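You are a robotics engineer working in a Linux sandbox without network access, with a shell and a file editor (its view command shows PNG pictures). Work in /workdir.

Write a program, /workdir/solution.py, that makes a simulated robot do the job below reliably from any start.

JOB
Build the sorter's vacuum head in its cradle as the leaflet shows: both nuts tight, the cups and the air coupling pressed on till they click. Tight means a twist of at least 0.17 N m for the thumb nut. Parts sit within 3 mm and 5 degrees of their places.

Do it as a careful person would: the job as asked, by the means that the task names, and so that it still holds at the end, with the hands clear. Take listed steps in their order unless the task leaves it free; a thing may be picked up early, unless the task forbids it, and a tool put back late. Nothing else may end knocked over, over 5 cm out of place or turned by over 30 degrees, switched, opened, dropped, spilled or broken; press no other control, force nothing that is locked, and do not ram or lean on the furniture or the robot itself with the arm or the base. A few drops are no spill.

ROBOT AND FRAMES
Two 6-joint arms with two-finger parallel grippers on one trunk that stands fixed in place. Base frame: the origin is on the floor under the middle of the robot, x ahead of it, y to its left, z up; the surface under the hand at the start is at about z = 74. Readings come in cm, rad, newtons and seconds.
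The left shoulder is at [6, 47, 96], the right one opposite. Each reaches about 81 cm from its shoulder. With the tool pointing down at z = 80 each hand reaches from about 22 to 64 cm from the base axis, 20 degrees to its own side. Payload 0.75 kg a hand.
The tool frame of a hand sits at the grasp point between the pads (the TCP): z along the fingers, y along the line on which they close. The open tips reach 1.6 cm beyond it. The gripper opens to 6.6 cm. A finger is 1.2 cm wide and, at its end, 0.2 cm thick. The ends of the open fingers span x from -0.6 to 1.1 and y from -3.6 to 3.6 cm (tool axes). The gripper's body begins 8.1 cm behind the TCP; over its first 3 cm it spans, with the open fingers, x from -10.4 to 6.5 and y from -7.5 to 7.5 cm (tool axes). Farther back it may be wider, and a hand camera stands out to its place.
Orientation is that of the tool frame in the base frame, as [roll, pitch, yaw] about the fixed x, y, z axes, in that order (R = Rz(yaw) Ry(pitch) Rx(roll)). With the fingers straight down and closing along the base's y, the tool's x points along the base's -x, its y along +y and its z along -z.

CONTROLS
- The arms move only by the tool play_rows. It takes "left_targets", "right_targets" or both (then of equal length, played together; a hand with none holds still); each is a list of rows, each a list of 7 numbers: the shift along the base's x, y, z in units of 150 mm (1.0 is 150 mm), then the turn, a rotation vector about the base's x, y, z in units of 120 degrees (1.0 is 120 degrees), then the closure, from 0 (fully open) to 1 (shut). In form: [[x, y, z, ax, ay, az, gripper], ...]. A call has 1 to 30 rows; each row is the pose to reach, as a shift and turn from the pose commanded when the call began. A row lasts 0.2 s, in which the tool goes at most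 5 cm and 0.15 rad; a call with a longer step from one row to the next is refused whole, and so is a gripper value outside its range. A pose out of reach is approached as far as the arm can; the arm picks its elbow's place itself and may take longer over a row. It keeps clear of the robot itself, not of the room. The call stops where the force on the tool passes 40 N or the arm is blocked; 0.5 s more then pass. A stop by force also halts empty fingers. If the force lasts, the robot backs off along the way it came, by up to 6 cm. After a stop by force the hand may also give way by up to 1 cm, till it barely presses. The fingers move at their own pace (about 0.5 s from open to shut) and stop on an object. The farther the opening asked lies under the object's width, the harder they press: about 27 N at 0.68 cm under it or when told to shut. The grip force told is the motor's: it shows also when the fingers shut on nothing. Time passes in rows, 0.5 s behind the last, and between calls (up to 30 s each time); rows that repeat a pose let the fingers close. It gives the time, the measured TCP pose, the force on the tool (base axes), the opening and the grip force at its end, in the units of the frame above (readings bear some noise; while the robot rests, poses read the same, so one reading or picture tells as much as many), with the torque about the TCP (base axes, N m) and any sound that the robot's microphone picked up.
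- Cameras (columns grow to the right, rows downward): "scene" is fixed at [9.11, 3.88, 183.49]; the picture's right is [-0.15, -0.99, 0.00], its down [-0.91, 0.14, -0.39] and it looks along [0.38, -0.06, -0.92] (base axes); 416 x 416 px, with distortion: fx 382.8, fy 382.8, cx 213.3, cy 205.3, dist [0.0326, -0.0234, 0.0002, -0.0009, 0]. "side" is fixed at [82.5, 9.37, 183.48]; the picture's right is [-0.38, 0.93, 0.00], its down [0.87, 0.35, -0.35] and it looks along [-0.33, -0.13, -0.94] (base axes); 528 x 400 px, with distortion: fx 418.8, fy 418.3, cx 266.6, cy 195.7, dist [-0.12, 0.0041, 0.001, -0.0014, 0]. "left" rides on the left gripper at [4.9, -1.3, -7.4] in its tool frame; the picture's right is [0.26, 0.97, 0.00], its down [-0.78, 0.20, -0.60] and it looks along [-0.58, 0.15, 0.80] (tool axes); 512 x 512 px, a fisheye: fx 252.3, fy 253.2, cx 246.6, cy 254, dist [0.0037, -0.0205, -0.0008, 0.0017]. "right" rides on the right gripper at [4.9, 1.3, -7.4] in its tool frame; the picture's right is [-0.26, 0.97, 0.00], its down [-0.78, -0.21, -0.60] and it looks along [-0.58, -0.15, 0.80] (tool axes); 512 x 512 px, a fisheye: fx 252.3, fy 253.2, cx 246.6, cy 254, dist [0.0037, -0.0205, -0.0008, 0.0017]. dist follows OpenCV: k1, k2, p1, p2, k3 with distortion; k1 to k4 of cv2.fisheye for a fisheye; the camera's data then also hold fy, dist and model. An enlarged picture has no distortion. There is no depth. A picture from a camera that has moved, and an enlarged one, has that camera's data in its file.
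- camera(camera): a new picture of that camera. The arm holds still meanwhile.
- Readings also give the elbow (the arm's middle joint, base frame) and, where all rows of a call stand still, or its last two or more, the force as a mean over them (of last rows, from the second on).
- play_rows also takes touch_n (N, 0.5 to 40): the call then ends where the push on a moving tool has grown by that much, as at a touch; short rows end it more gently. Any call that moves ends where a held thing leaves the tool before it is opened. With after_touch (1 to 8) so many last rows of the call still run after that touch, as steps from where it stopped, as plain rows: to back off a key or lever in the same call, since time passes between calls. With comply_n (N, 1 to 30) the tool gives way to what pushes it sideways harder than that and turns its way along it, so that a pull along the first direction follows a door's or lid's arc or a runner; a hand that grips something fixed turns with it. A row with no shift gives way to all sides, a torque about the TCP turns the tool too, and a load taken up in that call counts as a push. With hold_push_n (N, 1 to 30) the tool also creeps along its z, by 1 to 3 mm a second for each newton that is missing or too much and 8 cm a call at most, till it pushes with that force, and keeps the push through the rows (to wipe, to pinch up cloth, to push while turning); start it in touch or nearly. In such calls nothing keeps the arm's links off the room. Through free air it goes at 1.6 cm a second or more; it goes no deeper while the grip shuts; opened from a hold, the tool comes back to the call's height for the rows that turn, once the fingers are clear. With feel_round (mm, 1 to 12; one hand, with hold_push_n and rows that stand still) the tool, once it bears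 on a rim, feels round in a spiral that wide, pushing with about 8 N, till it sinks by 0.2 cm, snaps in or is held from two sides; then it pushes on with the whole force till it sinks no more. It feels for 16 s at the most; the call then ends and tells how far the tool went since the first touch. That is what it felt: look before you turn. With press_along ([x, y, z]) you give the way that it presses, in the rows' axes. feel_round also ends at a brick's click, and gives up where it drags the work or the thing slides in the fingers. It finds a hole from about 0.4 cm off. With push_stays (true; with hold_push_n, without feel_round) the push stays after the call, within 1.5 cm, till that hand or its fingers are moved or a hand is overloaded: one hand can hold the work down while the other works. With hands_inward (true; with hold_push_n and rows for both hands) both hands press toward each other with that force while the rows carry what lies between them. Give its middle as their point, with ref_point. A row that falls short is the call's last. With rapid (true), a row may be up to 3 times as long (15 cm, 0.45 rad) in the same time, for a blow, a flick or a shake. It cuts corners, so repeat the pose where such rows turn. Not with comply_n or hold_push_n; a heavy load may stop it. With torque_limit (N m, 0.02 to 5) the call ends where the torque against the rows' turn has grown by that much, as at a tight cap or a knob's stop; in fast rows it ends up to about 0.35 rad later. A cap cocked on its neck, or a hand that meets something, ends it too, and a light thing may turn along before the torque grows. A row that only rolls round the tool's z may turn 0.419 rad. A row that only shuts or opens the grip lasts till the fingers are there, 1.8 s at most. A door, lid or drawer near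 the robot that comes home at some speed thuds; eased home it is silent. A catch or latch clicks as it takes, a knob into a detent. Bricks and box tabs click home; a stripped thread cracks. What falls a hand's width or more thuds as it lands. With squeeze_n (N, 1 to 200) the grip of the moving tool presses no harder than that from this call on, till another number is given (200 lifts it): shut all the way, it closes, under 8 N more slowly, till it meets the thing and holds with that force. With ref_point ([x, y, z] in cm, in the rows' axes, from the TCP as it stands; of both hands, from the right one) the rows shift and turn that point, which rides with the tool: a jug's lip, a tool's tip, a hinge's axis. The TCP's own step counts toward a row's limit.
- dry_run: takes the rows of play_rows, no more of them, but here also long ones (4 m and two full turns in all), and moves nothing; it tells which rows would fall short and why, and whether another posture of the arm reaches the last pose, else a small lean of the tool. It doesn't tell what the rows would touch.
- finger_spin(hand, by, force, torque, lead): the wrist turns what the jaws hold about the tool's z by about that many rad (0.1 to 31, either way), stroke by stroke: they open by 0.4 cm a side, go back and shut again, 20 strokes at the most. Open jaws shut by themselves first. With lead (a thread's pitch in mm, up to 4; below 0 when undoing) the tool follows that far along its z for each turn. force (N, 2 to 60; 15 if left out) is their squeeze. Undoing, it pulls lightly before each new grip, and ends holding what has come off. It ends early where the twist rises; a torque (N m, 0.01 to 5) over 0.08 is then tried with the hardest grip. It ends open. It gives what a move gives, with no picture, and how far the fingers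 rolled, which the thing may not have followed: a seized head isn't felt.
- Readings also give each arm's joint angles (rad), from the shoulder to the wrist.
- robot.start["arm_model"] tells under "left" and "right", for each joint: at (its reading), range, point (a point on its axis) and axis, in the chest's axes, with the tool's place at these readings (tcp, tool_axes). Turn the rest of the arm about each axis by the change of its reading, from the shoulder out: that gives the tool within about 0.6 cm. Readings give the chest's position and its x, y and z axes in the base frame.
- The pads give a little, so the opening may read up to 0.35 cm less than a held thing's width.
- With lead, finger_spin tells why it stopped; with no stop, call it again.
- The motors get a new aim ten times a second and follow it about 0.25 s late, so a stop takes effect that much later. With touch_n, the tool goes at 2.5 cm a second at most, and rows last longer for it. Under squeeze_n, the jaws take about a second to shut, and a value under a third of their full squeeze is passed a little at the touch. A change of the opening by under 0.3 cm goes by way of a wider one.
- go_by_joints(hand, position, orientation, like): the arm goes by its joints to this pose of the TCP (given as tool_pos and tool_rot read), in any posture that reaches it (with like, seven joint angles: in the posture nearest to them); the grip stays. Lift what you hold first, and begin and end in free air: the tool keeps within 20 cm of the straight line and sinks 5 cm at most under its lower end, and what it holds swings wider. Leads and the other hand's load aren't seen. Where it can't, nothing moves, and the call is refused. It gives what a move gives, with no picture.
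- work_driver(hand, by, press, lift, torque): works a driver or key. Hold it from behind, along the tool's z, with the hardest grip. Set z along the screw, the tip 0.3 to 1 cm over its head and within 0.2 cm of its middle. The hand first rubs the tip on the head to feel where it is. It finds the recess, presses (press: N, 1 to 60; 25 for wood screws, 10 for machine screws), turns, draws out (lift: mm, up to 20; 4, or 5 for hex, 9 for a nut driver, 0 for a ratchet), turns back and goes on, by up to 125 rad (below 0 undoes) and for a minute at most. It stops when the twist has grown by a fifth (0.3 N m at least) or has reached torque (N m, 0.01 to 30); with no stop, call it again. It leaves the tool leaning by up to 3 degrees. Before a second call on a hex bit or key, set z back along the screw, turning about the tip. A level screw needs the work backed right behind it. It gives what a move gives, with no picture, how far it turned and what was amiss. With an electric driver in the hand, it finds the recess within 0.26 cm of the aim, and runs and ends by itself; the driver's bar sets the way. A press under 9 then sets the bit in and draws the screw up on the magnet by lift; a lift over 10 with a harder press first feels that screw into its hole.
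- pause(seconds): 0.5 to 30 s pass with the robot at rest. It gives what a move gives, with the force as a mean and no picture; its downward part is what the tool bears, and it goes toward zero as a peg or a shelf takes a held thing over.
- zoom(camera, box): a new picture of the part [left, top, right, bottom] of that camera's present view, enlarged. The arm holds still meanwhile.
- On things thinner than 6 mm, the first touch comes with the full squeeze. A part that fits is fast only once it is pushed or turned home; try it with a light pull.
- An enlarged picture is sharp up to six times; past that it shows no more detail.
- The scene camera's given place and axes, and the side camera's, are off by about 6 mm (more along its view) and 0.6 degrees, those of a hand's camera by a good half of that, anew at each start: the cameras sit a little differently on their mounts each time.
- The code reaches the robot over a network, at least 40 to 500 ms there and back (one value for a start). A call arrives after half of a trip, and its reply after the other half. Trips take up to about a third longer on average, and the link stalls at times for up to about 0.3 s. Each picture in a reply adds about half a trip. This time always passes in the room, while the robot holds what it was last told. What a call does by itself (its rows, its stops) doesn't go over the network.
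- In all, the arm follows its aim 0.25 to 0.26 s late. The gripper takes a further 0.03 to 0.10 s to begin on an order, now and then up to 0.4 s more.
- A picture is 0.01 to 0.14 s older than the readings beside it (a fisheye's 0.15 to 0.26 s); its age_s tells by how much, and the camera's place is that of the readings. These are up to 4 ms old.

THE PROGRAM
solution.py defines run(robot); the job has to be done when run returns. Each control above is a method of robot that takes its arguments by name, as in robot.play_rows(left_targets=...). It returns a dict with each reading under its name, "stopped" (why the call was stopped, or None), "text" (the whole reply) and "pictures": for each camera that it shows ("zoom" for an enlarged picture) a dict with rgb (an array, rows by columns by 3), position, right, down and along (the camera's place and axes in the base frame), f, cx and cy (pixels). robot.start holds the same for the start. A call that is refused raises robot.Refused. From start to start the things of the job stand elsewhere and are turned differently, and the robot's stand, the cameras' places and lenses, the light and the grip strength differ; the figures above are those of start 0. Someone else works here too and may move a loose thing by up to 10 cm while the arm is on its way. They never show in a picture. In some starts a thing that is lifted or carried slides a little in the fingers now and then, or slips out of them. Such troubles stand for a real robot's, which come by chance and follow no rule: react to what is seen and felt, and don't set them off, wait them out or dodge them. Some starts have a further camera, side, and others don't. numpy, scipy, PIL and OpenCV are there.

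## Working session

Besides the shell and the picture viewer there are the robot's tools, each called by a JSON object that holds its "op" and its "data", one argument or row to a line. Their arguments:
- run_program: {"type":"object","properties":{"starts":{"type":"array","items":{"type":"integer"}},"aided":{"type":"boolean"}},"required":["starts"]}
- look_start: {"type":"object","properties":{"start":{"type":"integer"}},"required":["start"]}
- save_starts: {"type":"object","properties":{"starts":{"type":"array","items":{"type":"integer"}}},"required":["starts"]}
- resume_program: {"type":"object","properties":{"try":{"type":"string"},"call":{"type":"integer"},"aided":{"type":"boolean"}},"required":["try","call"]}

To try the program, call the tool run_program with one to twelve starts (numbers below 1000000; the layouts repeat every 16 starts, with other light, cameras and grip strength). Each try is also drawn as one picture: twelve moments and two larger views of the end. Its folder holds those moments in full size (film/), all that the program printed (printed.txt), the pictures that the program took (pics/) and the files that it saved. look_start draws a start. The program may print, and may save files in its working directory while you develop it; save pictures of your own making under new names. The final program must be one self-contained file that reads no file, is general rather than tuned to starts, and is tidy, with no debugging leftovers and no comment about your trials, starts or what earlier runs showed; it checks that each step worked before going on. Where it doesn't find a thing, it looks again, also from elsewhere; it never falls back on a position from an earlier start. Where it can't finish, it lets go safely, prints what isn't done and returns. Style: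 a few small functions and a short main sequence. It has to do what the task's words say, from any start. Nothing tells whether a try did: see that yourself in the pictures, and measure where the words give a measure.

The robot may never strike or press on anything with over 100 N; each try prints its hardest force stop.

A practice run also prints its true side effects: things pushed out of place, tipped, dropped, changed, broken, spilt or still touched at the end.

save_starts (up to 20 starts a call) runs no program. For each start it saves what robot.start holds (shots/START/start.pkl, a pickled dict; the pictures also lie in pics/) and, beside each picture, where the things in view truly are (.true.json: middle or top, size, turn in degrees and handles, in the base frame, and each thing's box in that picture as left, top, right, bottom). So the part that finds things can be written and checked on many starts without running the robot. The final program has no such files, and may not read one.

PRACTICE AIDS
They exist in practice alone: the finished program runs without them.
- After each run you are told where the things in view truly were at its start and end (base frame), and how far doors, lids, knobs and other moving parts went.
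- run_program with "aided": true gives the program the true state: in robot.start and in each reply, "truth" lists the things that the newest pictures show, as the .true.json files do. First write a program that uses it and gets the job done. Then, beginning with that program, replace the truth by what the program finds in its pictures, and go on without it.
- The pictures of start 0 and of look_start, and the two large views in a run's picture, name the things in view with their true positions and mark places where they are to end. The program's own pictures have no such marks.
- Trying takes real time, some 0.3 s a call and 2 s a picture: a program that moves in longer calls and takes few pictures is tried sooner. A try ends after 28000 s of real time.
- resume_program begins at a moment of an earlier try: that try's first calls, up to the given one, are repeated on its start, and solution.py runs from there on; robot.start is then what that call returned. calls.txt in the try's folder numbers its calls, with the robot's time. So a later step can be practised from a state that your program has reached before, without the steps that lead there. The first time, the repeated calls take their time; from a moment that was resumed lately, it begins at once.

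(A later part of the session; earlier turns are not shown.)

```bash
cd /workdir && cat things.py see.py
```

```text
# ---------------------------------------------------------------- the things, each in its own frame
# z runs up from a thing's underside; long things lie along x, with the air lug towards y.

TABLE = 74.0
HOLES, STUDS, PORT = (-6.9, -2.3, 2.3, 6.9), (-11.8, 11.8), 4.4
PLATE, BLOCK_TOP = 1.16, 2.6

CRADLE = [box((-16, -3.96, 0), (16, 6.5, PLATE), DARK, 0.15),
          box((-1.83, 3.04, PLATE), (1.83, 5.07, PLATE + 0.01), YELLOW),
          *[box((x - half, y - across, PLATE), (x + half, y + across, PLATE + 1.42)) for x, y, half, across in (
              (0, -2.25, 1.9, 0.35), (-13.97, 0, 0.33, 2.6), (13.97, 0, 0.33, 2.6),
              *((x, y, 1.8, 0.35) for x in (-11.5, 11.5) for y in (-2.25, 2.25)))]]
BLOCK = [box((-13.5, -1.8, 0), (13.5, 1.8, BLOCK_TOP), ANY, above=0.1, creases=True),
         box((-1.56, 1.8, 0), (1.56, 5.8, 1.2), ANY, above=0.1, creases=True),
         Lathe([(1.09, 1.2), (1.09, 2.55), (1.04, BLOCK_TOP)], ANY, (0, PORT, 0)),
         *[Disc((x, 0, BLOCK_TOP), 0.625, DARK) for x in HOLES],
         *[Lathe([(0.3, BLOCK_TOP), (0.3, 4.7), (0.2, 4.8)], ANY, (x, 0, 0)) for x in STUDS]]
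KEEPER = [box((-13.5, -1.5, 0), (13.5, 1.5, 0.5), RED),
          *[Disc((x, 0, 0.5), 0.46, -RED) for x in HOLES], *[Disc((x, 0, 0.5), 0.36, -RED) for x in STUDS]]
RACK = [box((-12, -1.47, 0), (12, 1.47, 2.0), DARK)]
STAND = [box((-8.6, -2.2, -1.6), (8.6, 2.2, -1.0))]
LEAFLET = [Hull([(x, y, z) for x in (-21, 21) for y, z in ((0, 0), (13.2, 26.5), (19.3, 0))])]
COUPLING = [Lathe([(0.32, 0), (0.4, 0.08), (0.4, 1.25)], ANY), Lathe([(0.9, 1.25), (0.9, 3.88), (0.8, 3.98)], BLUE),
            Lathe([(0.656, 3.98), (0.656, 4.3)], ANY)]
STEM = [Lathe([(0.55, 0), (0.6, 0.05), (0.6, 1.75), (0.38, 1.75), (0.38, 5.68), (0.28, 5.8)], ANY)]
NUT = [Lathe([(0.7, 0), (0.7, 0.9), (1.27, 0.9), (1.27, 2.15), (1.22, 2.2)], DARK)]
CUP = [Lathe([(0.905, 0), (0.905, 1.2), (1.26, 1.59), (0.85, 2.07), (1.46, 2.6)], GREEN)]


def fingers(width):
    """The visible ends of the fingers, in the tool frame."""
    corners = [(x, y, 1.61) for x in (-0.15, 0.84) for y in (0, 0.17)]
    corners += [(1.33, 0.34, -1.75), (-1.37, 0.34, -1.75), (1.51, 1.67, -1.75), (-1.37, 1.67, -1.75)]
    return [Hull(np.add(corners, [0, width / 2, 0]) * [1, side, 1], DARK, above=-1) for side in (1, -1)]


def whole_fingers(width):
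    """All of the fingers that can hide something from the hand's camera."""
    blade = [(x, y, 1.75) for x in (-0.25, 0.94) for y in (-0.08, 0.25)]
    blade += [(1.9, 0.4, -4.2), (-2.9, 0.5, -5.5), (2.1, 2.7, -4.2), (-2.9, 3.2, -5.5)]
    root = [(x, y, z) for y in (0.3, 3.2)
            for x, z in ((1.7, -3.2), (2.9, -4.0), (3.2, -5.2), (2.6, -9), (-2.9, -9), (-2.9, -5))]
    return [Hull(np.add(part, [0, width / 2, 0]) * [1, side, 1]) for side in (1, -1) for part in (blade, root)]


def hand_points(width):
    """Points all over the hand, in the tool frame: the fingers, the body and the cameras on it."""
    def sheet(a, b, c, d, count):
        u, v = (t.reshape(-1, 1) for t in np.meshgrid(np.linspace(0, 1, count[0]), np.linspace(0, 1, count[1])))
        return (1 - v) * ((1 - u) * a + u * b) + v * ((1 - u) * c + u * d)

    finger = np.vstack([sheet((-0.15, 0, 1.61), (0.84, 0, 1.61), (-2.9, 0.5, -5.5), (2.1, 0.5, -5.5), (5, 15)),
                        sheet((-0.15, 0.17, 1.61), (0.84, 0.17, 1.61), (-2.9, 3.2, -5.5), (2.1, 3.2, -5.5), (5, 15)),
                        sheet((2.9, 0.3, -4), (2.9, 3.2, -4), (3.2, 0.3, -5.3), (3.2, 3.2, -5.3), (4, 2))]) + [0, width / 2, 0]
    return np.vstack([finger, finger * [1, -1, 1],
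                      sheet((-3, -7.5, -8.1), (-3, 7.5, -8.1), (3, -7.5, -8.1), (3, 7.5, -8.1), (12, 5)),
                      sheet((4, -2.6, -6.8), (4, 2.6, -6.8), (6.6, -2.6, -8.3), (6.6, 2.6, -8.3), (5, 4)),
                      sheet((-10.4, -2.1, -9.4), (-10.4, 2.1, -9.4), (-6.2, -2.1, -11.3), (-6.2, 2.1, -11.3), (4, 4))])


PINCH = np.array([0.33, 0, 1.05])

# coats: which paints cover which solids; floor: the height it is found at; slant: of its axis when it lies on its side.
Kind = collections.namedtuple('Kind', 'solids coats width pinch floor slant', defaults=(0, 0, 0, None))
KINDS = {'cradle': Kind(CRADLE, {'black': CRADLE[:1], 'yellow': CRADLE[1:2]}),
         'rack': Kind(RACK, {'black': RACK}),
         'stand': Kind(STAND, {'black': STAND}),
         'leaflet': Kind(LEAFLET, {'silver black': LEAFLET}),
         'block': Kind(BLOCK, {'silver': BLOCK[:3]}, 3.6, 2.3),
         'keeper': Kind(KEEPER, {'red': KEEPER[:1]}, 3.0, 0.3, floor=1.6),
         'coupling': Kind(COUPLING, {'blue': COUPLING[1:2], 'blue silver black': COUPLING}, 1.8, 2.8, slant=0),
         'stem': Kind(STEM, {'yellow': STEM}, 0.76, 3.8, floor=0.4, slant=-3),
         'nut': Kind(NUT, {'black silver': NUT}, 2.5, 1.65, slant=0),
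         'cup': Kind(CUP, {'green': CUP}, 2.9, 1.8, slant=12)}


def corners(solids):
    return np.vstack([piece for solid in solids for piece in solid.pieces])


def attitudes(name):
    """The ways in which a thing can rest, as poses about the point under its middle."""
    kind = KINDS[name]
    if kind.slant is None:
        return [frame(kind.floor * UP, rz(a)) for a in np.radians(np.arange(0, 360, 3))]
    points, poses = corners(kind.solids), [frame(kind.floor * UP)]
    lying = [rz(a) @ ry(np.radians(90 - kind.slant)) for a in np.radians(np.arange(0, 360, 15))]
    for R in lying + [ry(np.pi)] * (name in ('nut', 'cup')):
        poses.append(frame([*-(R @ points.mean(axis=0))[:2], -(points @ R[2]).min()], R))
    return poses


class Thing:
    def __init__(self, name, pose):
        self.name, self.pose, self.fixed = name, pose, False
        self.solids, self.coats, self.width, self.pinch = KINDS[name][:4]
        self.round = KINDS[name].slant is not None
        self.limits = corners(self.solids).min(axis=0), corners(self.solids).max(axis=0)
        self.points = np.array(list(itertools.product(*(np.linspace(a, b, int(b - a) // 2 + 2) for a, b in zip(*self.limits)))))

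    @property
    def at(self):
        return self.pose[:3, 3]

    @property
    def middle(self):
        return carry(self.pose, corners(self.solids).mean(axis=0))


def clearance(points, things):
    """The smallest distance from the points to any of the things."""
    least = 20.0
    for thing in things:
        P = carry(inv(thing.pose), points)
        P = P[norm(P - np.clip(P, *thing.limits), axis=1) < least]
        least = min([least, *(solid.distance(P).min() for solid in thing.solids)]) if len(P) else least
    return least


def gripped(at, R):
    """The tool pose with the middle of the pads at a point."""
    return frame(at, R) @ frame(-PINCH)


# ---------------------------------------------------------------- finding things by their paint

# Green over red, blue over green, and brightness: as logarithms, against the table's colour.
PAINTS = {'table': (0, 0, -.1), 'black': (.1, .16, -.9), 'silver': (.1, .16, .1), 'green': (.85, -.2, -.4),
          'blue': (.35, .8, -.4), 'red': (-1.1, -.1, -.5), 'yellow': (-.2, -.7, -.3)}


def table_colour(view):
    grid = np.stack(np.meshgrid(np.arange(28, 60.), np.arange(-50, 50.), TABLE), axis=-1)[:, :, 0]
    uv = view.pixels(grid)
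    colours = view.colours(uv)[view.shows(uv)]
    warmth = colours[:, 0] - colours[:, 2]
    return np.median(colours[warmth >= np.percentile(warmth, 30)], axis=0)


class Chart:
    """A picture laid flat just above the table, round a point, and sorted by paint."""

    def __init__(self, view, near, half, pixel):
        self.eye, self.pixel, self.corner = view.pose[:3, 3], pixel, np.r_[near[:2] - half, TABLE + 1.5]
        steps = np.arange(0, 2 * half, pixel)
        X = self.corner + np.stack(np.meshgrid(steps, steps, 0), axis=-1)[:, :, 0]
        uv = view.pixels(X)
        seen = view.shows(uv, 0)
        for solids, place in view.screens:
            for solid in solids:
                seen[seen] = ~solid.hides(carry(inv(place), X[seen]), carry(inv(place), self.eye))
        r, g, b = np.log((view.colours(uv) + 8) / (view.table + 8)).transpose(2, 0, 1)
        unlike = [(g - r - u) ** 2 + (b - g - v) ** 2 + ((r + g + b) / 3 - w) ** 2 / 16 for u, v, w in PAINTS.values()]
        self.paint = np.argmin(unlike, axis=0) * seen

    def cover(self, solids, pose):
        """The silhouette of solids."""
        shape = np.zeros(self.paint.shape, np.uint8)
        for piece in (piece for solid in solids for piece in solid.pieces):
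            rays = carry(pose, piece) - self.eye
            flat = self.eye - self.corner + rays * (self.corner[2] - self.eye[2]) / np.minimum(rays[:, 2:], -1)
            cv2.fillConvexPoly(shape, cv2.convexHull((16 * flat[:, :2] / self.pixel).astype(np.int32)), 1, shift=4)
        return shape

    def grown(self, shape, by):
        return cv2.dilate(shape, np.ones((2 * round(by / self.pixel) + 1,) * 2))

    def unexplained(self, paints, known):
        """Where these paints show and no known thing accounts for them."""
        taken = np.zeros(self.paint.shape, np.uint8)
        for thing in known:
            for coat, solids in thing.coats.items():
                if set(coat.split()) & set(paints.split()):
                    taken |= self.cover(solids, thing.pose)
        shown = np.isin(self.paint, [list(PAINTS).index(paint) for paint in paints.split()])
        return (shown & (self.grown(taken, 0.4) == 0)).astype(np.float32)


def spot(view, name, known, near, half, pixel):
    """Each way in which a thing may rest near a point, with how well its silhouette fits, best first."""
    kind, near = KINDS[name], np.r_[near[:2], TABLE]
    size = max(norm(corners(solids), axis=1).max() for solids in kind.coats.values())
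    chart, play, fits = Chart(view, near, half + size + 1, pixel), round(half / pixel), []
    masks = [chart.unexplained(paints, known) for paints in kind.coats]
    for attitude in attitudes(name) if masks[0].any() else ():
        pose = frame(near) @ attitude
        shapes = [chart.cover(solids, pose) for solids in kind.coats.values()]
        rims = [chart.grown(shape, 0.5 + size / 15) for shape in shapes]
        x, y, w, h = cv2.boundingRect(np.max(rims, axis=0))
        left, top = max(x - play, 0), max(y - play, 0)
        if all(shape.any() for shape in shapes):
            fit = sum(cv2.matchTemplate(mask[top:y + h + play, left:x + w + play], (2 * shape - np.float32(rim))[y:y + h, x:x + w],
                                        cv2.TM_CCORR) / shape.sum() for mask, shape, rim in zip(masks, shapes, rims))
            _, score, _, (u, v) = cv2.minMaxLoc(fit / len(masks))
            fits.append((score - 0.12 * (attitude[2, 2] < 0.9), frame([(left + u - x) * pixel, (top + v - y) * pixel, 0]) @ pose))
    return sorted(fits, key=lambda fit: -fit[0]) or [(0.0, frame(near))]


def square(near, half):
    return np.array([(near[0] + x, near[1] + y, TABLE) for x in (-half, half) for y in (-half, half)])


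class Camera:
    """shift corrects the place that the camera is said to have."""

    def __init__(self, robot, name):
        self.robot, self.name, self.lens = robot, name, View(robot.start['pictures'][name])
        self.shift, self.table = np.zeros(3), table_colour(self.lens)

    def look(self, points=None, margin=25):
        """A picture, enlarged round the given points."""
        if points is None:
            view = View(self.robot.camera(camera=self.name)['pictures'][self.name])
        else:
            uv = self.lens.pixels(points)
            half = np.clip(np.ptp(uv, axis=0).max() / 2 + margin, 45, 170)
            middle = np.clip((uv.min(axis=0) + uv.max(axis=0)) / 2, half, self.lens.size - half)
            view = View(self.robot.zoom(camera=self.name, box=[int(v) for v in (*middle - half, *middle + half)])['pictures']['zoom'])
        view.pose, view.table = frame(self.shift) @ view.pose, self.table
        return view


def find(name, sights, known):
    """The best fit for a thing in any sight: a picture with the middle and half the side of the square to search."""
    large = KINDS[name].slant is None
    pixel = 0.5 if large else 0.2
    fits = [(*spot(view, name, known, near, half, pixel)[0], view) for view, near, half in sights]
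    _, pose, view = max(fits, key=lambda fit: fit[0])
    score, pose = spot(view, name, known, pose[:3, 3] if large else Thing(name, pose).middle, 2, pixel / 2)[0]
    return Thing(name, pose), score
```

```bash
cd /workdir && cat arm.py plan.py
```

```text
# ---------------------------------------------------------------- the arms

SAG, FRICTION = np.array([[0, 22, 9, 0, 1, 0], [2, 17, 7, 3, 4, 2]]) / 1000
WRIST_STIFFNESS = 10.4


class Trouble(Exception):
    """A step did not work."""


def reachable(hand, pose, offsets=0.0, spare=0.0):
    """Whether the joints keep clear of their limits and of the wrist's dead point."""
    q = ik(hand, pose) - offsets
    return q[1] < 1.2 - spare and q[2] > 0.42 and abs(q[3]) < 2.0 and 0.25 < q[4] < 2.1 and abs(q[5]) < 2.9


def spaced(poses, stride, swing):
    """Thin a dense path out to rows that start and end gently."""
    steps = [max(norm(g[:3]) / stride, norm(g[3:]) / swing) for g in map(gap, poses, poses[1:])]
    way = np.r_[0, np.cumsum(steps)]
    count = int(way[-1]) + 2
    pace = np.minimum(np.minimum(np.arange(count) + 1, count - np.arange(count)) / 2, 1)
    return [poses[i] for i in np.minimum(np.searchsorted(way, way[-1] * np.cumsum(pace) / pace.sum() - 1e-9), len(steps))]


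def line(start, goal, count=100):
    x = gap(start, goal)
    return [nudged(start, t * x) for t in np.linspace(0, 1, count + 1)]


class Arm:
    """An arm and its camera. Poses are true ones: the readings corrected by the joints' offsets."""

    def __init__(self, robot, hand):
        self.robot, self.hand, self.reading = robot, hand, robot.start
        self.offsets, self.load, self.closure = np.zeros(6), np.zeros(6), 0.0
        self.camera, self.sounds = Camera(robot, hand), ''
        self.mount = self.told_mount = inv(tool(hand, robot.start)) @ self.camera.lens.pose
        self.relax()

    @property
    def angles(self):
        return ik(self.hand, tool(self.hand, self.reading)) + self.offsets

    @property
    def pose(self):
        return fk(self.hand, self.angles)

    @property
    def width(self):
        return self.reading[self.hand + '_width']

    @property
    def force(self):
        return np.array(self.reading[self.hand + '_wrist_force'])

    @property
    def twist(self):
        """The torque of the last joint, from how far it lags behind its command."""
        return WRIST_STIFFNESS * (ik(self.hand, self.command) + self.offsets - self.angles)[5]

    def reaches(self, pose, spare=0.0):
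        return reachable(self.hand, pose, self.offsets, spare)

    def order(self, pose):
        """The command that brings the soft joints to rest at a pose, allowing for weight and friction."""
        q = ik(self.hand, pose)
        moving = ((q - self.turning) * self.ways > 0) | (np.abs(q - self.turning) > 0.004)
        self.ways[moving], self.turning[moving] = np.sign(q - self.turning)[moving], q[moving]
        reach = norm((pose[:3, 3] - shoulder(self.hand))[:2]) / 60
        lag = (SAG - FRICTION * self.ways) * [1, reach, 1, 1, 1, 1] + self.load
        self.goal = pose
        return fk(self.hand, q - self.offsets - lag)

    def relax(self):
        """Command the pose that the arm is in: it stops pressing, and later rows start from a known command."""
        self.ways, self.turning = np.zeros(6), self.angles
        self.command = command = self.order(self.pose)
        self.reading = self.robot.go_by_joints(hand=self.hand, position=command[:3, 3].tolist(), like=self.reading[self.hand + '_joint angles'],
                                               orientation=Rotation.from_matrix(command[:3, :3]).as_euler('xyz').tolist())

    def play(self, poses, bear=0.0, **options):
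        """Pass through poses, one a row, with the command lower by bear; gives the reason if it was stopped."""
        for first in range(0, len(poses), 25):
            commands = [raised(self.order(pose), -bear) for pose in poses[first:first + 25]]
            here, self.command = self.command, commands[-1]
            rows = [[*(c - here)[:3, 3] / 15, *rotvec(c[:3, :3] @ here[:3, :3].T) / np.radians(120), self.closure] for c in commands]
            self.reading = reply = self.robot.play_rows(**{self.hand + '_targets': np.array(rows).tolist()}, **options)
            self.sounds += str(reply.get('heard', ''))
            self.last = reply  #D
            stopped = reply['stopped'] or 'out of reach' in reply['text'] and 'out of reach'
            if stopped or 'hold_push_n' in options:
                self.relax()
                break
        return stopped

    def follow(self, path, stride):
        stopped = self.play(spaced(path, stride, 0.1))
        if stopped:
            raise Trouble(f'the {self.hand} arm did not get there: {stopped}')

    def slide(self, goal, stride=2.0):
        """Move along a straight line."""
        self.follow(line(self.goal, goal), stride)

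    def swing(self, *postures):
        """Move by the joints."""
        starts = (ik(self.hand, self.goal), *postures)
        self.follow([fk(self.hand, q) for a, b in zip(starts, postures) for q in np.linspace(a, b, 200)], 2.6)

    def lower(self, goal):
        """Come down to a pose, taking out the joints' lag on the way."""
        self.slide(raised(goal, min(1.2, (self.goal - goal)[2, 3] / 2)))
        self.weigh()
        self.slide(goal, stride=1.0)

    def roll(self, angle, step=0.4, **options):
        """Turn the last joint alone."""
        count = int(abs(angle) / step) + 1
        return self.play([self.goal @ frame(R=rz(a)) for a in np.linspace(0, angle, count + 1)], **options)

    def travel(self, goal, things, load=(), margin=2.5):
        """Go to a pose, no higher and no further drawn in than the things in the way ask for."""
        points = np.array([*hand_points(self.width), *load])
        start, end = ik(self.hand, self.goal), ik(self.hand, goal)

        def room(q):
            P = carry(fk(self.hand, q), points)
            return min(clearance(P, things), P[:, 2].min() - TABLE)

        def drawn(q, up, back):
            return np.r_[ik(self.hand, frame(rz(q[0]) @ [-back, 0, up]) @ fk(self.hand, q))[:3], q[3:]]

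        margin = min(margin, room(start) - 0.3, room(end) - 0.3)
        for detour in ((0, 0), (3, 0.5), (3, 5), (6, 1.5), (6, 10), (10, 4), (10, 15), (20, 12)):
            stops = [start, drawn(start, *detour), drawn(end, *detour), end]
            if all(room(q) > margin for a, b, n in zip(stops, stops[1:], (5, 18, 5)) for q in np.linspace(a, b, n)):
                break
        self.swing(*stops[1:])

    def park(self, things):
        home = fk(self.hand, [0.45 * SIDE[self.hand], -0.7, 2.15, 0, 1.6, 0])
        if norm(gap(self.goal, home)) > 2:
            self.travel(home, things, margin=6)

    def weigh(self):
        """In free air, take what the joints are off by as due to the load."""
        self.load = np.clip(self.load + self.angles - ik(self.hand, self.goal), -0.08, 0.08)

    def grip(self, width, **options):
        self.closure = float(np.clip(1 - width / 6.6, 0, 1))
        return self.play([self.goal], **options)

    def look(self, points=None, margin=25):
        """A picture from the hand, enlarged round the given points."""
        self.camera.lens.pose = self.pose @ self.mount
        view = self.camera.look(points, margin)
        view.angles = ik(self.hand, view.pose @ inv(self.told_mount))
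        view.pose = fk(self.hand, view.angles + self.offsets) @ self.mount
        view.screens = [(whole_fingers(self.width), view.pose @ inv(self.mount))]
        return view


def find_mount(arm):
    """Where the camera really sits on the hand, from the outline of the fingers."""
    view = arm.look(carry(arm.pose, [(0.3, y, 1) for y in (-3.6, 3.6)]))
    view.screens = []
    arm.mount = inv(locate([view], fingers(arm.width), arm.pose, [0.4] * 3 + [0.005] * 3, reach=0.9).pose) @ view.pose


def edge_score(view, rows, pose):
    uv, normal = in_picture(view, pose, rows)
    drop = view.colours((uv - 5 * normal)[None])[0] - view.colours((uv + 5 * normal)[None])[0]
    return np.sum(np.clip(np.sum(drop * rows[:, 9:12], axis=1), -30, 60) * view.shows(uv))


def sight_cradle(arm, cradle):
    """Measure the cradle from the hand, which may still be turned some degrees from where it is read."""
    view = arm.look()
    rows = visible_edges(view, CRADLE, cradle, 0.8)
    guesses = [view.pose @ frame(R=turn(t)) @ inv(view.pose) @ cradle for t in itertools.product(np.arange(-0.15, 0.16, 0.03), repeat=3)]
    guesses.sort(key=lambda guess: -edge_score(view, rows, guess))
    fixes = [locate([view], CRADLE, guess, [3] * 3 + [0.1] * 3, reach=1.8, step=0.4) for guess in guesses[:5]]
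    pose, share, information = max(fixes, key=lambda fix: fix.share)
    weight = np.linalg.cholesky(inv(inv(information) + np.diag(np.repeat([0.05, 0.002], 3) ** 2))).T
    return (arm, view.angles, inv(view.pose) @ pose, weight), share


def fit_offsets(arms, sightings, cradle):
    """Set the joints' offsets that explain all sightings of the cradle, and give its place."""
    spread = np.r_[np.tile([0.03, 0.02, 0.03, 0.06, 0.03, 0.06], 2), 2, 2, 0.03]

    def errors_and_place(x):
        for arm, offsets in zip(arms, x[:12].reshape(2, 6)):
            arm.offsets = offsets.copy()
        place = nudged(cradle, np.r_[x[12:14], 0, 0, 0, x[14]])
        errors = [weight @ gap(seen, inv(fk(arm.hand, q + arm.offsets) @ arm.mount) @ place) for arm, q, seen, weight in sightings]
        return np.concatenate([*errors, x / spread]), place

    best = least_squares(lambda x: errors_and_place(x)[0], np.zeros(15), x_scale=spread, loss='soft_l1', f_scale=2)
    return errors_and_place(best.x)[1]


def aimed(arm, target, distance, turned, tilt, roll):
    """The tool pose that points at a target from a distance."""
    side = SIDE[arm.hand]
    R = lean(heading(arm.hand, target) + turned * side, tilt, roll * side)
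    return frame(target - distance * R[:, 2], R)


def calibrate(arms, cradle):
    """Find what each arm's readings are off by, looking at the cradle from several postures."""
    sightings = []
    for arm in arms:
        for posture in ((20, 0, 40, 0), (13, 35, 38, 0), (13, -35, 38, 0), (13, 20, 32, 160)):
            arm.travel(aimed(arm, carry(cradle, (0, 1, 0)), *posture), [], margin=12)
            sighting, share = sight_cradle(arm, cradle)
            note('sight', arm.hand, '%.2f' % share)  #D
            if share > 0.8:
                sightings.append(sighting)
        arm.park([])
    return fit_offsets(arms, sightings, cradle)


# ---------------------------------------------------------------- choosing grasps and routes

HOVER = 5.0
Leg = collections.namedtuple('Leg', 'cost arm grasp source target')


def grasps(part):
    """Tool poses in a part's frame."""
    if part.round:
        return [gripped(part.pinch * UP, lean(0, tilt)) for tilt in range(-180, 180, 5)]
    offset, tilt = {'block': (-0.6, 40), 'keeper': (-7.5, 33)}[part.name]
    return [gripped((offset, 0, part.pinch), lean(0, tilt, 180)),
            *(gripped(part.pinch * UP, lean(0, tilt, roll)) for tilt in (-15, 0, 15) for roll in (0, 180))]


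def stances(part, pose):
    """The frames of a resting part that a grasp may refer to; the fingers close along their y."""
    if not part.round:
        turns = [0, np.pi] if part.name == 'keeper' else [0]
    elif abs(pose[2, 2]) > 0.7:
        turns = np.radians(np.arange(0, 360, 10)) + np.arctan2(pose[0, 1], pose[0, 0])
    else:
        turns = np.array([0, np.pi]) + np.arctan2(pose[2, 1], pose[2, 0])
    return [pose @ frame(R=rz(a)) for a in turns]


def strain(arm, pose):
    """How awkward a tool pose is for an arm."""
    tilt = np.arccos(np.clip(-pose[2, 2], -1, 1))
    if tilt > 1.0 or not (arm.reaches(pose, 0.01) and arm.reaches(raised(pose, HOVER))):
        return np.inf
    q = np.abs(ik(arm.hand, pose) - arm.offsets)
    margins = [q[1] - 1.14, 0.85 - q[2], 0.45 - q[4], q[5] - 2.6]
    return 0.5 * tilt + 0.15 * q[3] + 0.08 * q[5] + np.maximum(margins, 0) @ [10, 2, 2, 2]


def holds(arms, part, pose, things, play):
    """For each arm and grasp that suits a part at a pose: the cost, and the best stance."""
    points, frames, found = hand_points(part.width + play), stances(part, pose), {}
    for arm, (index, grasp) in itertools.product(arms, enumerate(grasps(part))):
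        best = np.inf
        for cost, stance in sorted(((strain(arm, stance @ grasp), stance) for stance in frames), key=lambda option: option[0]):
            if cost >= best:
                break
            P = carry(stance @ grasp, points)
            room = min(clearance(P, things), (P[:, 2] - TABLE + 1.5 * (points[:, 2] > -1) - 0.3).min(), 1.2)
            if room > 0 and cost + 1.2 - room < best:
                best = cost + 1.2 - room
                found[arm, index] = best, stance
    return found


def rests(part, things):
    """Poses on free stretches of the table where a part can be put down to be taken anew."""
    size = norm(part.points, axis=1).max()
    for anchor in ((39, 0), (42, -28), (42, 28)):
        spots = [np.array([anchor[0] + x, anchor[1] + y, TABLE]) for x in range(-6, 7, 3) for y in range(-12, 13, 3)]
        at = max(spots, key=lambda p: min(clearance(p[None] + UP, things), size + 3) - 0.15 * norm(p[:2] - anchor))
        for attitude in attitudes(part.name)[::2 if part.round else 10]:
            pose = frame(at) @ attitude
            pose = raised(pose, TABLE - carry(pose, corners(part.solids))[:, 2].min())
            if clearance(carry(pose, part.points), things) > 1.5:
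                yield pose


def easiest(part, sources, targets, after=0.0):
    """The cheapest leg between two sets of holds."""
    arm, index = key = min(sources.keys() & targets.keys(), key=lambda k: sources[k][0] + targets[k][0], default=(None, 0))
    if arm is None:
        return Leg(np.inf, None, None, None, None)
    return Leg(sources[key][0] + targets[key][0] + 1.5 + after, arm, index, sources[key][1], targets[key][1])


def route(arms, parts, goal, things):
    """Choose one of the parts and the first leg of its way to a goal; tell also whether that leg ends there."""
    def others(part):
        return [thing for thing in things if thing is not part]

    sources = {part: holds(arms, part, part.pose, others(part), 1.4) for part in parts}
    targets = holds(arms, parts[0], goal, [thing for thing in things if thing not in parts], 0.8)
    options = [(part, easiest(part, sources[part], targets), True) for part in parts]
    if min(leg.cost for _, leg, _ in options) > 4.5:
        stops = [holds(arms, parts[0], pose, others(parts[0]), 1.4) for pose in rests(parts[0], others(parts[0]))]
        costs = [easiest(parts[0], stop, targets).cost for stop in stops]
        costs = [min(cost, *(easiest(parts[0], stop, *onward).cost for onward in zip(stops, costs))) for stop, cost in zip(stops, costs)]
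        options += [(part, easiest(part, sources[part], *onward), False) for part in parts for onward in zip(stops, costs)]
    part, leg, last = min(options, key=lambda option: option[1].cost)
    if leg.cost == np.inf:
        raise Trouble(f'no way to take the {part.name} to its place')
    return part, leg._replace(grasp=grasps(part)[leg.grasp]), last
```

```bash
cd /workdir && cat job.py dbg.py
```

```text
# ---------------------------------------------------------------- handling a part

# rise: how far above its seat a part first meets it; push: in newtons; clicks: whether it snaps home;
# enough: from how far above its seat it drops home when let go.
Fit = collections.namedtuple('Fit', 'rise push clicks enough')
FITS = {'block': Fit(1.42, 8, False, 0.6), 'coupling': Fit(1.2, 12, True, 0), 'stem': Fit(1.8, 7, False, 1.2),
        'keeper': Fit(4.0, 6, False, 2.8), 'nut': Fit(1.1, 6, False, 0.5), 'cup': Fit(1.2, 14, True, 0)}


def without(things, *those):
    return [thing for thing in things if thing not in those]


def close_look(arm, part, *poses, margin=30):
    return arm.look(np.vstack([carry(pose, part.points) for pose in poses]) if part.round else None, margin)


def inspect(arm, part, things):
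    """Measure how a loose part rests, from close by."""
    others, guesses = without(things, part), [(0.03, part.pose)]
    view = close_look(arm, part, part.pose, margin=55)
    if part.round:
        fits = spot(view, part.name, others, part.middle, 2.5, 0.08)
        if fits[0][0] < 0.2:
            raise Trouble(f'the {part.name} is not where it was')
        for attitude in (1, 0, -1):
            guesses += [(0.5 * (score - fits[0][0]), pose) for score, pose in fits if round(pose[2, 2]) == attitude][:2]
    results = []
    for bonus, guess in guesses:
        up = guess[2, :3] ** 2
        pose, share, _ = locate([view], part.solids, guess, [*(0.7 - 0.67 * up), *(0.004 + 0.1 * up)], others, 0.8)
        results.append((share + bonus, pose))
    share, pose = max(results, key=lambda result: result[0])
    note('inspect', part.name, show(wgap(part.pose, pose)), ' '.join('%.2f%s' % (s, 'LU^'[[0, -1, 1].index(round(p[2, 2]))]) for s, p in results), 'spot %.2f' % (fits[0][0] if part.round else 0)); snap([view], [(part.solids, pose)], 'inspect')  #D
    if share < 0.55:
        raise Trouble(f'the {part.name} is not where it was')
    part.pose = pose


def take(arm, part, stance, grasp):
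    """Grip a part and lift it; gives its frame in the tool's."""
    pose = stance @ grasp
    pose = raised(pose, max(0, TABLE + 0.05 - carry(pose, hand_points(0))[:, 2].min()))
    arm.grip(part.width + 1.4, squeeze_n=200)
    arm.slide(raised(pose, HOVER))
    arm.lower(pose)
    say(arm, 'down', pose)  #D
    arm.grip(0)
    say(arm, 'shut', pose)  #D
    if not 0.55 * part.width < arm.width < part.width + 0.3:
        raise Trouble(f'the fingers missed the {part.name}')
    held = inv(arm.pose) @ stance
    held[1, 3] = 0
    arm.slide(raised(pose, HOVER + 1))
    arm.weigh()
    return held


def bring(arm, part, held, pose, things):
    arm.travel(pose @ inv(held), without(things, part), carry(held, part.points))
    check_grip(arm, part)


def let_go(arm, part):
    arm.load[:] = 0
    arm.relax()
    arm.grip(max(arm.width, part.width) + 0.8)
    arm.slide(raised(arm.goal, HOVER))
    arm.grip(6.6)


def put_down(arm, part, held, pose, things):
    bring(arm, part, held, raised(pose, HOVER), things)
    arm.lower(raised(pose, -0.1) @ inv(held))
    say(arm, 'put', pose @ inv(held))  #D
    part.pose = pose
    let_go(arm, part)


def watch(arm, target, things):
    """Bring a hand to where its camera sees a point from the side."""
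    towards = heading(arm.hand, target)
    arm.travel(frame(target + rz(np.radians(towards)) @ [-17, 0, 9], lean(towards, 20)), things)


def measure(arms, part, guesses, spread, base, things, reach):
    """Where a part is against its base, from both hands' pictures."""
    others = without(above(things, base), part)
    views = [close_look(arm, part, *guesses) for arm in arms]
    for view, other in zip(views, arms[::-1]):
        view.screens.append((whole_fingers(other.width), other.pose))
        seen = locate([view], base.solids, base.pose, [0.3, 0.3, 0.2, 0.002, 0.002, 0.004], others + [Thing(part.name, guesses[0])], step=0.12)
        note('   base %.2f' % seen.share, show(wgap(base.pose, seen.pose)))  #D
        if seen.share > 0.5:
            view.move(base.pose @ inv(seen.pose))
    fix = max((locate(views, part.solids, guess, spread, others + [base], reach) for guess in guesses), key=lambda fix: fix.share)
    snap(views, [(part.solids, fix.pose), (base.solids, base.pose)], 'measure')  #D
    return fix


def above(things, base):
    return [thing for thing in things if thing.fixed and thing.at[2] > base.at[2] + 0.5]


def check_grip(arm, part):
    if arm.width < 0.4 * part.width:
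        raise Trouble(f'the {part.name} slipped out of the fingers')


def holding(arm, held, pose):
    """The tool pose that brings a held part to a pose, set as straight as the arm's reach allows."""
    goal = pose @ inv(held)
    swing = rotvec(arm.goal[:3, :3] @ goal[:3, :3].T)
    poses = [frame(pose[:3, 3], turn(part * swing) @ pose[:3, :3]) @ inv(held) for part in np.linspace(0, 1, 11)]
    return next((pose for pose in poses if arm.reaches(pose) and arm.reaches(raised(pose, -1.5))), poses[-1])


def line_up(arms, part, held, pose, base, things):
    """Hold a part at a pose, and measure how it sits in the fingers until that is settled."""
    arm = arms[0]
    slip = [0.4, 0.15, 0.4, 0.03, 0.12, 0.005] if part.round else [0.5, 0.15, 0.3, 0.03, 0.1, 0.015]
    for _ in range(3):
        check_grip(arm, part)
        fix = measure(arms, part, [arm.pose @ held], slip, base, things, 1.0)
        change, held = gap(held, inv(arm.pose) @ fix.pose), inv(arm.pose) @ fix.pose
        note('line_up %.2f' % fix.share, show(change))  #D
        if fix.share < 0.45:
            raise Trouble(f'the {part.name} has shifted in the fingers')
        if norm(change[:3]) < 0.6 and norm(change[3:]) < 0.07:
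            break
        arm.slide(holding(arm, held, pose))
    return held


def press(arm, part, feel):
    """Press the held part down, if asked feeling for the way in; tells whether it clicked."""
    rise, push, _, _ = FITS[part.name]
    arm.sounds = ''
    if feel:
        arm.play([arm.goal] * 3, hold_push_n=push, press_along=[0, 0, -1], feel_round=3)
    else:
        arm.play([arm.goal] * int(6 + 3 * rise), hold_push_n=push, press_along=[0, 0, -1])
    check_grip(arm, part)
    return bool(arm.sounds)


def insert(arms, part, held, seat, base, things):
    """Bring a held part into its seat. It comes down on a slant, so that no joint stands still in its friction."""
    arm, (rise, _, clicks, enough) = arms[0], FITS[part.name]
    way = rz(np.radians(heading(arm.hand, seat[:3, 3]))) @ [-0.4, 0.35 * SIDE[arm.hand], 1]
    far, near, rim = (frame(length * way) @ raised(seat, rise + 0.2) for length in (3.0, 1.3, 0))
    bring(arm, part, held, far, things)
    watch(arms[1], rim[:3, 3], things)
    for attempt in range(6):
        held = line_up(arms, part, held, far, base, things)
        arm.slide(holding(arm, held, near), stride=1.0)
        arm.weigh()
        arm.slide(holding(arm, held, rim), stride=1.0)
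        say_part(arm, 'near', held, rim)  #D
        clicked = press(arm, part, feel=(attempt + clicks) % 2)
        say_part(arm, 'pressed', held, seat)  #D
        height = (arm.pose @ held - seat)[2, 3]
        if clicked if clicks else height < enough:
            part.pose = seat
            return
        arm.slide(raised(arm.goal, rise + 1 - height))
        arm.slide(holding(arm, held, far))
    raise Trouble(f'the {part.name} does not go in')


def seated(arms, part, seat, base, things):
    """Look whether a part sits at its seat, and note where it is."""
    guesses = [raised(seat, z) for z in np.arange(0, FITS[part.name].rise + 0.3, 0.5)]
    part.pose, share, _ = measure(arms, part, guesses, [0.2, 0.2, 0.3, 0.04, 0.04, 0.005], base, things, 0.35)
    off = gap(seat, part.pose)
    note('seated', part.name, '%.2f' % share, show(off))  #D
    if share < 0.45:
        raise Trouble(f'the {part.name} is not to be seen at its place')
    return norm(off[:2]) < 0.3 and off[2] < 0.22 and norm(off[3:5]) < 0.08


# ---------------------------------------------------------------- turning a nut

def nut_hold(arm, nut, roll):
    """The tool pose that rolls about a nut's middle, as upright as the arm can reach."""
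    at = nut.at + 1.6 * UP
    poses = (frame(at, lean(heading(arm.hand, at), tilt) @ rz(roll)) @ frame(-0.9 * UP) for tilt in range(6, 16))
    return next(pose for pose in poses if arm.reaches(pose, 0.02))


def straddle(arm, nut, roll):
    """Open the fingers and set them round the nut anew."""
    arm.grip(3.5)
    arm.slide(raised(arm.goal, 2.5))
    arm.roll(roll - ik(arm.hand, arm.goal)[5])
    arm.slide(raised(nut_hold(arm, nut, roll), 2.5))
    arm.lower(nut_hold(arm, nut, roll))
    arm.ways[:5] = 0
    say(arm, 'straddle', arm.goal)  #D


def run_down(arm, nut, fresh):
    """Turn a nut with light strokes until the twist rises."""
    straddle(arm, nut, -1.3)
    for stroke in range(30):
        arm.grip(0, squeeze_n=10)
        if arm.width < 1.5:
            raise Trouble('the fingers missed the nut')
        stopped = arm.roll(2.6, 0.2, bear=0.5 * (fresh and stroke < 3), torque_limit=0.22)
        say(arm, 'stroke %d twist %.2f' % (stroke, arm.twist), arm.goal, arm.last)  #D
        if stopped or arm.twist > 0.17:
            return
        arm.grip(3.5)
        arm.roll(-2.6)
    raise Trouble('the nut does not run down')


def firm_up(arm, nut):
    """Twist a nut in small steps with a hard grip; tells whether it held out against well over the twist asked for."""
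    straddle(arm, nut, -0.4)
    arm.grip(0, squeeze_n=24)
    twists = []
    while len(twists) < 6 or len(twists) < 16 and max(twists[-3:]) > 0.25:
        if arm.roll(0.05) or arm.width < 1.5:
            break
        twists.append(arm.twist)
        if np.sum(np.greater(twists, 0.3)) >= 4:
            break
    note('firm', np.round(twists, 2))  #D
    arm.relax()
    return np.sum(np.greater(twists, 0.3)) >= 4


# ---------------------------------------------------------------- the work bench

LOOSE = ['keeper', 'block', 'coupling'] + 4 * ['stem'] + 4 * ['cup'] + 2 * ['nut']


class Bench:
    """The robot, and what it knows of the things in front of it."""

    def __init__(self, robot):
        self.arms, self.things = [Arm(robot, hand) for hand in SIDE], []
        self.cameras = [Camera(robot, name) for name in ('scene', 'side') if name in robot.start['pictures']]

    def named(self, name, fixed=True):
        return [thing for thing in self.things if thing.name == name and thing.fixed == fixed]

    def led_by(self, arm):
        return [arm, *without(self.arms, arm)]

    def clear(self, but=None):
        for arm in without(self.arms, but):
            arm.park(self.things)

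    def room_sights(self):
        wide = [(camera.look(), np.array([55, 0]), 45) for camera in self.cameras]
        return wide, [(camera.look(square(near, 16), 6), np.array(near), 16)
                      for camera in self.cameras for near in itertools.product((38, 70), (-48, -16, 16, 48))]

    def hand_sights(self):
        sights = []
        for arm in self.arms:
            for x, y in ((38, 40), (62, 36), (50, 16), (36, 8)):
                near = np.array([x, y * SIDE[arm.hand], TABLE])
                arm.travel(aimed(arm, near, 26, 0, 15, 0), self.things, margin=6)
                sights.append((arm.look(), near, 20))
            arm.park(self.things)
        return sights

    def set_up(self):
        """Find the cradle, and by it correct the arms and the cameras."""
        self.clear()
        for arm in self.arms:
            find_mount(arm)
        fits = [find('cradle', [(camera.look(), np.array([55, 0]), 45)], []) for camera in self.cameras]
        cradle, score = max(fits, key=lambda fit: fit[1])
        if score < 0.5:
            cradle, score = find('cradle', self.hand_sights(), [])
        if score < 0.4:
            raise Trouble('the cradle is not to be seen')
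        cradle = Thing('cradle', calibrate(self.arms, cradle.pose))
        for camera, (seen, score) in zip(self.cameras, fits):
            camera.shift = (cradle.at - seen.at) * (score > 0.5)
        note('cradle', cradle.at, [c.shift for c in self.cameras], [np.degrees(a.offsets).round(1) for a in self.arms])  #D
        cradle.fixed, self.things = True, [cradle]
        self.survey()

    def survey(self, needed=None, doubt=False):
        """Find all loose parts anew; the hands look too where the room's cameras leave doubt."""
        self.clear()
        wide, near = self.room_sights()
        if not self.sort_out(wide, near, needed) or doubt:
            sights = self.hand_sights()
            self.sort_out(wide + sights, near + sights, needed)

    def sort_out(self, wide, near, needed):
        """Find the parts in the sights; tells whether the ones needed were found."""
        self.things = [thing for thing in self.things if thing.fixed]
        wanted, missing = collections.Counter(LOOSE) - collections.Counter(thing.name for thing in self.things), set()
        self.furnish('leaflet', wide, carry(self.things[0].pose, (0, 25, 0)), 16)
        for name in wanted.elements():
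            part, score = find(name, wide if KINDS[name].slant is None else near, self.things)
            note('found', name, part.at, '%.2f' % score, 'up %.1f' % part.pose[2, 2], 'yaw %.0f' % np.degrees(np.arctan2(part.pose[1, 0], part.pose[0, 0])))  #D
            if score < 0.42:
                missing.add(name)
                continue
            self.things.append(part)
            if name == 'keeper' and not self.named('stand'):
                self.things.append(Thing('stand', part.pose))
                self.things[-1].fixed = True
            if name == 'stem':
                self.furnish('rack', wide, part.at, 12)
        return needed not in missing if needed else not missing

    def furnish(self, name, wide, near, half):
        """Find something that stays where it is, unless it is known already."""
        if not self.named(name):
            thing, score = find(name, [(view, near, half) for view, _, _ in wide], self.things)
            note('furnish', name, thing.at, '%.2f' % score)  #D
            thing.fixed = True
            if score > 0.45:
                self.things.append(thing)

    def move(self, parts, goal, base):
        """Take one of the parts a leg further towards its goal; gives the arm and the part once it is there."""
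        part, (_, arm, grasp, source, target), last = route(self.arms, parts, goal, self.things)
        note('route', part.name, part.at, arm.hand, 'tilt %.0f' % np.degrees(np.arccos(-(source @ grasp)[2, 2])), np.degrees(ik(arm.hand, source @ grasp)).round(), '->', target[:3, 3], np.degrees(ik(arm.hand, target @ grasp)).round(), last, '%.1f' % _)  #D
        self.clear(but=arm)
        arm.travel(raised(source @ grasp, HOVER), self.things)
        inspect(arm, part, self.things)
        stance = min(stances(part, part.pose), key=lambda stance: norm(gap(source, stance)[3:]))
        off = gap(source, stance)
        if norm(off[:3]) > 1.5 or norm(off[3:]) > 0.25 or not arm.reaches(stance @ grasp):
            return None, part
        held = take(arm, part, stance, grasp)
        try:
            if not last:
                put_down(arm, part, held, target, self.things)
                return None, part
            insert(self.led_by(arm), part, held, target, base, self.things)
        except Trouble:
            if arm.width > 0.4 * part.width:
                arm.slide(raised(arm.goal, 3))
                put_down(arm, part, held, stance, self.things)
            raise
        let_go(arm, part)
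        return arm, part

    def back_off(self):
        """Open the hands, lift them and take them out of the way."""
        for arm in self.arms:
            for _ in range(3):
                try:
                    arm.load[:] = 0
                    if arm.closure:
                        arm.grip(min(arm.width + 1, 6.6), squeeze_n=200)
                        arm.slide(raised(arm.goal, 4))
                        arm.grip(6.6)
                    arm.park(self.things)
                    break
                except Trouble as trouble:
                    print(trouble)

    def fit(self, name, base, at):
        """Bring a part of this name to its seat on a base, and see that it is there."""
        seat, troubles, part = base.pose @ frame(at), 0, None
        goal = self.tipped(seat) if name == 'block' else seat
        for _ in range(8):
            try:
                if not self.named(name, fixed=False):
                    raise Trouble(f'no {name} is to be seen')
                arm, part = self.move([part] if part in self.things else self.named(name, fixed=False), goal, base)
                if arm and seated(self.led_by(arm), part, seat, base, self.things):
                    part.pose, part.fixed = part.pose if name == 'block' else seat, True
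                    return part
            except Trouble as trouble:
                print(trouble)
                troubles += 1
                self.back_off()
                if troubles > 2:
                    break
                self.survey(name, doubt=troubles == 3)
        raise Trouble(f'a {name} could not be brought to its place')

    def tipped(self, seat):
        """The block's seat, tipped towards the robot as far as the left arm needs to reach it."""
        grasp = grasps(Thing('block', seat))[0]
        poses = [seat @ frame((0, -1.8, 0), turn([a, 0, 0])) @ frame((0, 1.8, 0)) for a in np.radians(np.arange(11))]
        return next((pose for pose in poses if self.arms[0].reaches(pose @ grasp, 0.01)), poses[-1])

    def tighten(self, nut, block):
        arm = min(self.arms, key=lambda arm: norm(nut.at - shoulder(arm.hand)))
        nut.pose = seat = raised(nut.pose, block.at[2] + KEEPER_TOP - nut.at[2])
        arm.travel(raised(nut_hold(arm, nut, -1.3), 3), self.things)
        for attempt in range(8):
            run_down(arm, nut, fresh=attempt == 0)
            if firm_up(arm, nut):
                let_go(arm, nut)
                if seated(self.led_by(arm), nut, seat, block, self.things):
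                    nut.pose = seat
                    return
                nut.pose = seat
        raise Trouble('a nut is not tight')


KEEPER_TOP = 3.1


def build(bench):
    bench.set_up()
    checkpoint(bench, 'setup')  #D
    block = bench.fit('block', bench.named('cradle')[0], (0, 0, PLATE))
    checkpoint(bench, 'block')  #D
    bench.fit('coupling', block, (0, PORT, 1.45))
    checkpoint(bench, 'coupling')  #D
    for x in HOLES:
        bench.fit('stem', block, (x, 0, 0.8))
        checkpoint(bench, 'stem')  #D
    bench.fit('keeper', block, (0, 0, BLOCK_TOP))
    checkpoint(bench, 'keeper')  #D
    for x in STUDS:
        bench.tighten(bench.fit('nut', block, (x, 0, KEEPER_TOP + 0.6)), block)
        checkpoint(bench, 'nut')  #D
    for x in HOLES:
        bench.fit('cup', block, (x, 0, 5.4))
        checkpoint(bench, 'cup')  #D


def run(robot):
    robot = Timed(robot)  #D
    bench = Bench(robot)
    try:
        build(bench)
        print('The vacuum head is built.')
    except Trouble as trouble:
        print(f'The vacuum head is not finished: {trouble}.')
    except Enough: pass  #D
    finally: finish(robot)  #D
    bench.back_off()


import pickle, time, os, copy
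from PIL import Image
np.set_printoptions(precision=2,suppress=True,linewidth=170)
_n=[0]; _log=open('log.txt','w'); _robot=[None]
def note(*a): print('%4d %4.0f'%(_robot[0].n,_robot[0].clock),*a,file=_log,flush=True)
_print=print
def print(*a,**k):
    if 'file' not in k: note('!!',*a); a=('[%d t=%.0f]'%(_robot[0].n,_robot[0].clock),*a)
    _print(*a,**k)
def snap(views,items,name):
    ims=[]
    for view in views:
        im=view.lens['rgb'].copy()
        for k,(solids,pose) in enumerate(items):
            rows=visible_edges(view,solids,pose,0.1 if view.focal[0]>500 else 0.3,[type('T',(),dict(solids=s,pose=p)) for s,p in items if s is not solids])
            uv=view.pixels(carry(pose,rows[:,:3]))
            for u,v in uv[view.shows(uv)]: im[int(round(v)),int(round(u))]=[(255,0,255),(0,255,255),(255,255,0),(255,128,0)][k%4]
        ims.append(cv2.resize(im,(512,512)))
    _n[0]+=1; f='o%04d_%s'%(_robot[0].n,name); Image.fromarray(np.hstack(ims)).save(f+'.jpg',quality=88)
    if KEEP: pickle.dump(dict(views=[dict(lens={k:v for k,v in view.lens.items() if k!='rgb'},png=cv2.imencode('.jpg',view.lens['rgb'],[1,96])[1],pose=view.pose,table=view.table,screens=[(2*s[0].pieces[0][:,1].min()+0.16,p) for s,p in view.screens]) for view in views],poses=[p for _,p in items],things=[(t.name,t.pose,t.fixed) for t in _bench[0].things]),open(f+'.pkl','wb'))
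def show(x): return '[%s | %s]'%(' '.join('%.2f'%v for v in x[:3]),' '.join('%.1f'%v for v in np.degrees(x[3:])))
def wgap(A,B): return np.r_[B[:3,3]-A[:3,3],rotvec(B[:3,:3]@A[:3,:3].T)]
def say(arm,tag,goal=None,reply=None):
    r=arm.reading; h=arm.hand
    note(tag,h[0],arm.pose[:3,3] if goal is None else show(wgap(goal,arm.pose)),'F',np.round(r[h+'_wrist_force']).astype(int),'w',r[h+'_width'],extra(reply or r))
def say_part(arm,tag,held,goal):
    g=wgap(goal,arm.pose@held); H=rz(-np.radians(heading(arm.hand,goal[:3,3]))); note(tag,arm.hand[0],show(np.r_[H@g[:3],H@g[3:]]),'F',np.round(H@arm.force).astype(int),'w',arm.width,extra(arm.last))
def extra(r):
    return ' / '.join(l for l in r['text'].split('\n') if not l.startswith(('clock','left_','right_','chest','left joints','right joints','stops so far','head pan'))).replace('; the commanded pose is now the measured one','').replace('the right tool went since the first touch','went').replace('the left tool went since the first touch','went').replace('it sank and bears again, or is held from two sides','SANK').replace(' hand)',')')
class Timed:
    def __init__(s,r): s.r=r; s.t={}; s.start=r.start; s.Refused=r.Refused; s.n=0; s.log=[]; s.clock=0; _robot[0]=s
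    def __getattr__(s,k):
        f=getattr(s.r,k)
        def g(**kw):
            t=time.time(); out=f(**kw); a=s.t.setdefault(k,[0,0]); a[0]+=1; a[1]+=time.time()-t; s.n+=1; s.clock=out.get('clock',s.clock)
            if 'heard' in out: note('heard',out['heard'])
            s.log.append((s.n,k,kw,{a:b for a,b in out.items() if a not in('pictures','truth')})); return out
        return g
class Enough(Exception): pass
_bench=[None]; _init=Bench.__init__
def _init2(s,robot): _bench[0]=s; _init(s,robot)
Bench.__init__=_init2
_look=Arm.look
def _look2(s,*a,**k):
    v=_look(s,*a,**k); v.width=s.width; return v
Arm.look=_look2
def state_of(bench):
    def cam(c): return dict(name=c.name,lens={**c.lens.lens,'rgb':c.lens.lens['rgb'].shape},pose=c.lens.pose,shift=c.shift,table=c.table)
    arms=[{**{k:v for k,v in a.__dict__.items() if k not in('robot','camera','last')},'camera':cam(a.camera),'reading':{k:v for k,v in a.reading.items() if k not in('pictures','truth')}} for a in bench.arms]
    return dict(arms=arms,cameras=[cam(c) for c in bench.cameras],things=[(t.name,t.pose,t.fixed) for t in bench.things])
def checkpoint(bench,name):
    n=_robot[0].n; pickle.dump(state_of(bench),open('state%04d.pkl'%n,'wb')); note('== done',name,'real %.0f'%(time.time()-_t0))
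    if name==STOP: raise Enough()
def restore(robot,path):
    S=pickle.load(open(path,'rb')); robot.n=int(path[-8:-4]); b=Bench.__new__(Bench); _bench[0]=b
    def cam(d):
        c=Camera.__new__(Camera); c.__dict__.update(d); c.robot=robot; c.lens=View({**d['lens'],'rgb':np.zeros(d['lens']['rgb'],np.uint8)}); c.lens.pose=d['pose']; return c
    b.cameras=[cam(d) for d in S['cameras']]; b.arms=[]; b.things=[]
    for d in S['arms']:
        a=Arm.__new__(Arm); a.__dict__.update(d); a.robot=robot; a.camera=cam(d['camera']); b.arms.append(a)
    for name,pose,fixed in S['things']: b.things.append(Thing(name,pose)); b.things[-1].fixed=fixed
    return b
def finish(robot): pickle.dump(robot.log,open('calls.pkl','wb')); note('times',{k:(v[0],round(v[1])) for k,v in robot.t.items()},'real %.0f'%(time.time()-_t0),'cpu %.0f'%time.process_time())
_t0=time.time(); KEEP=True; STOP=None
```

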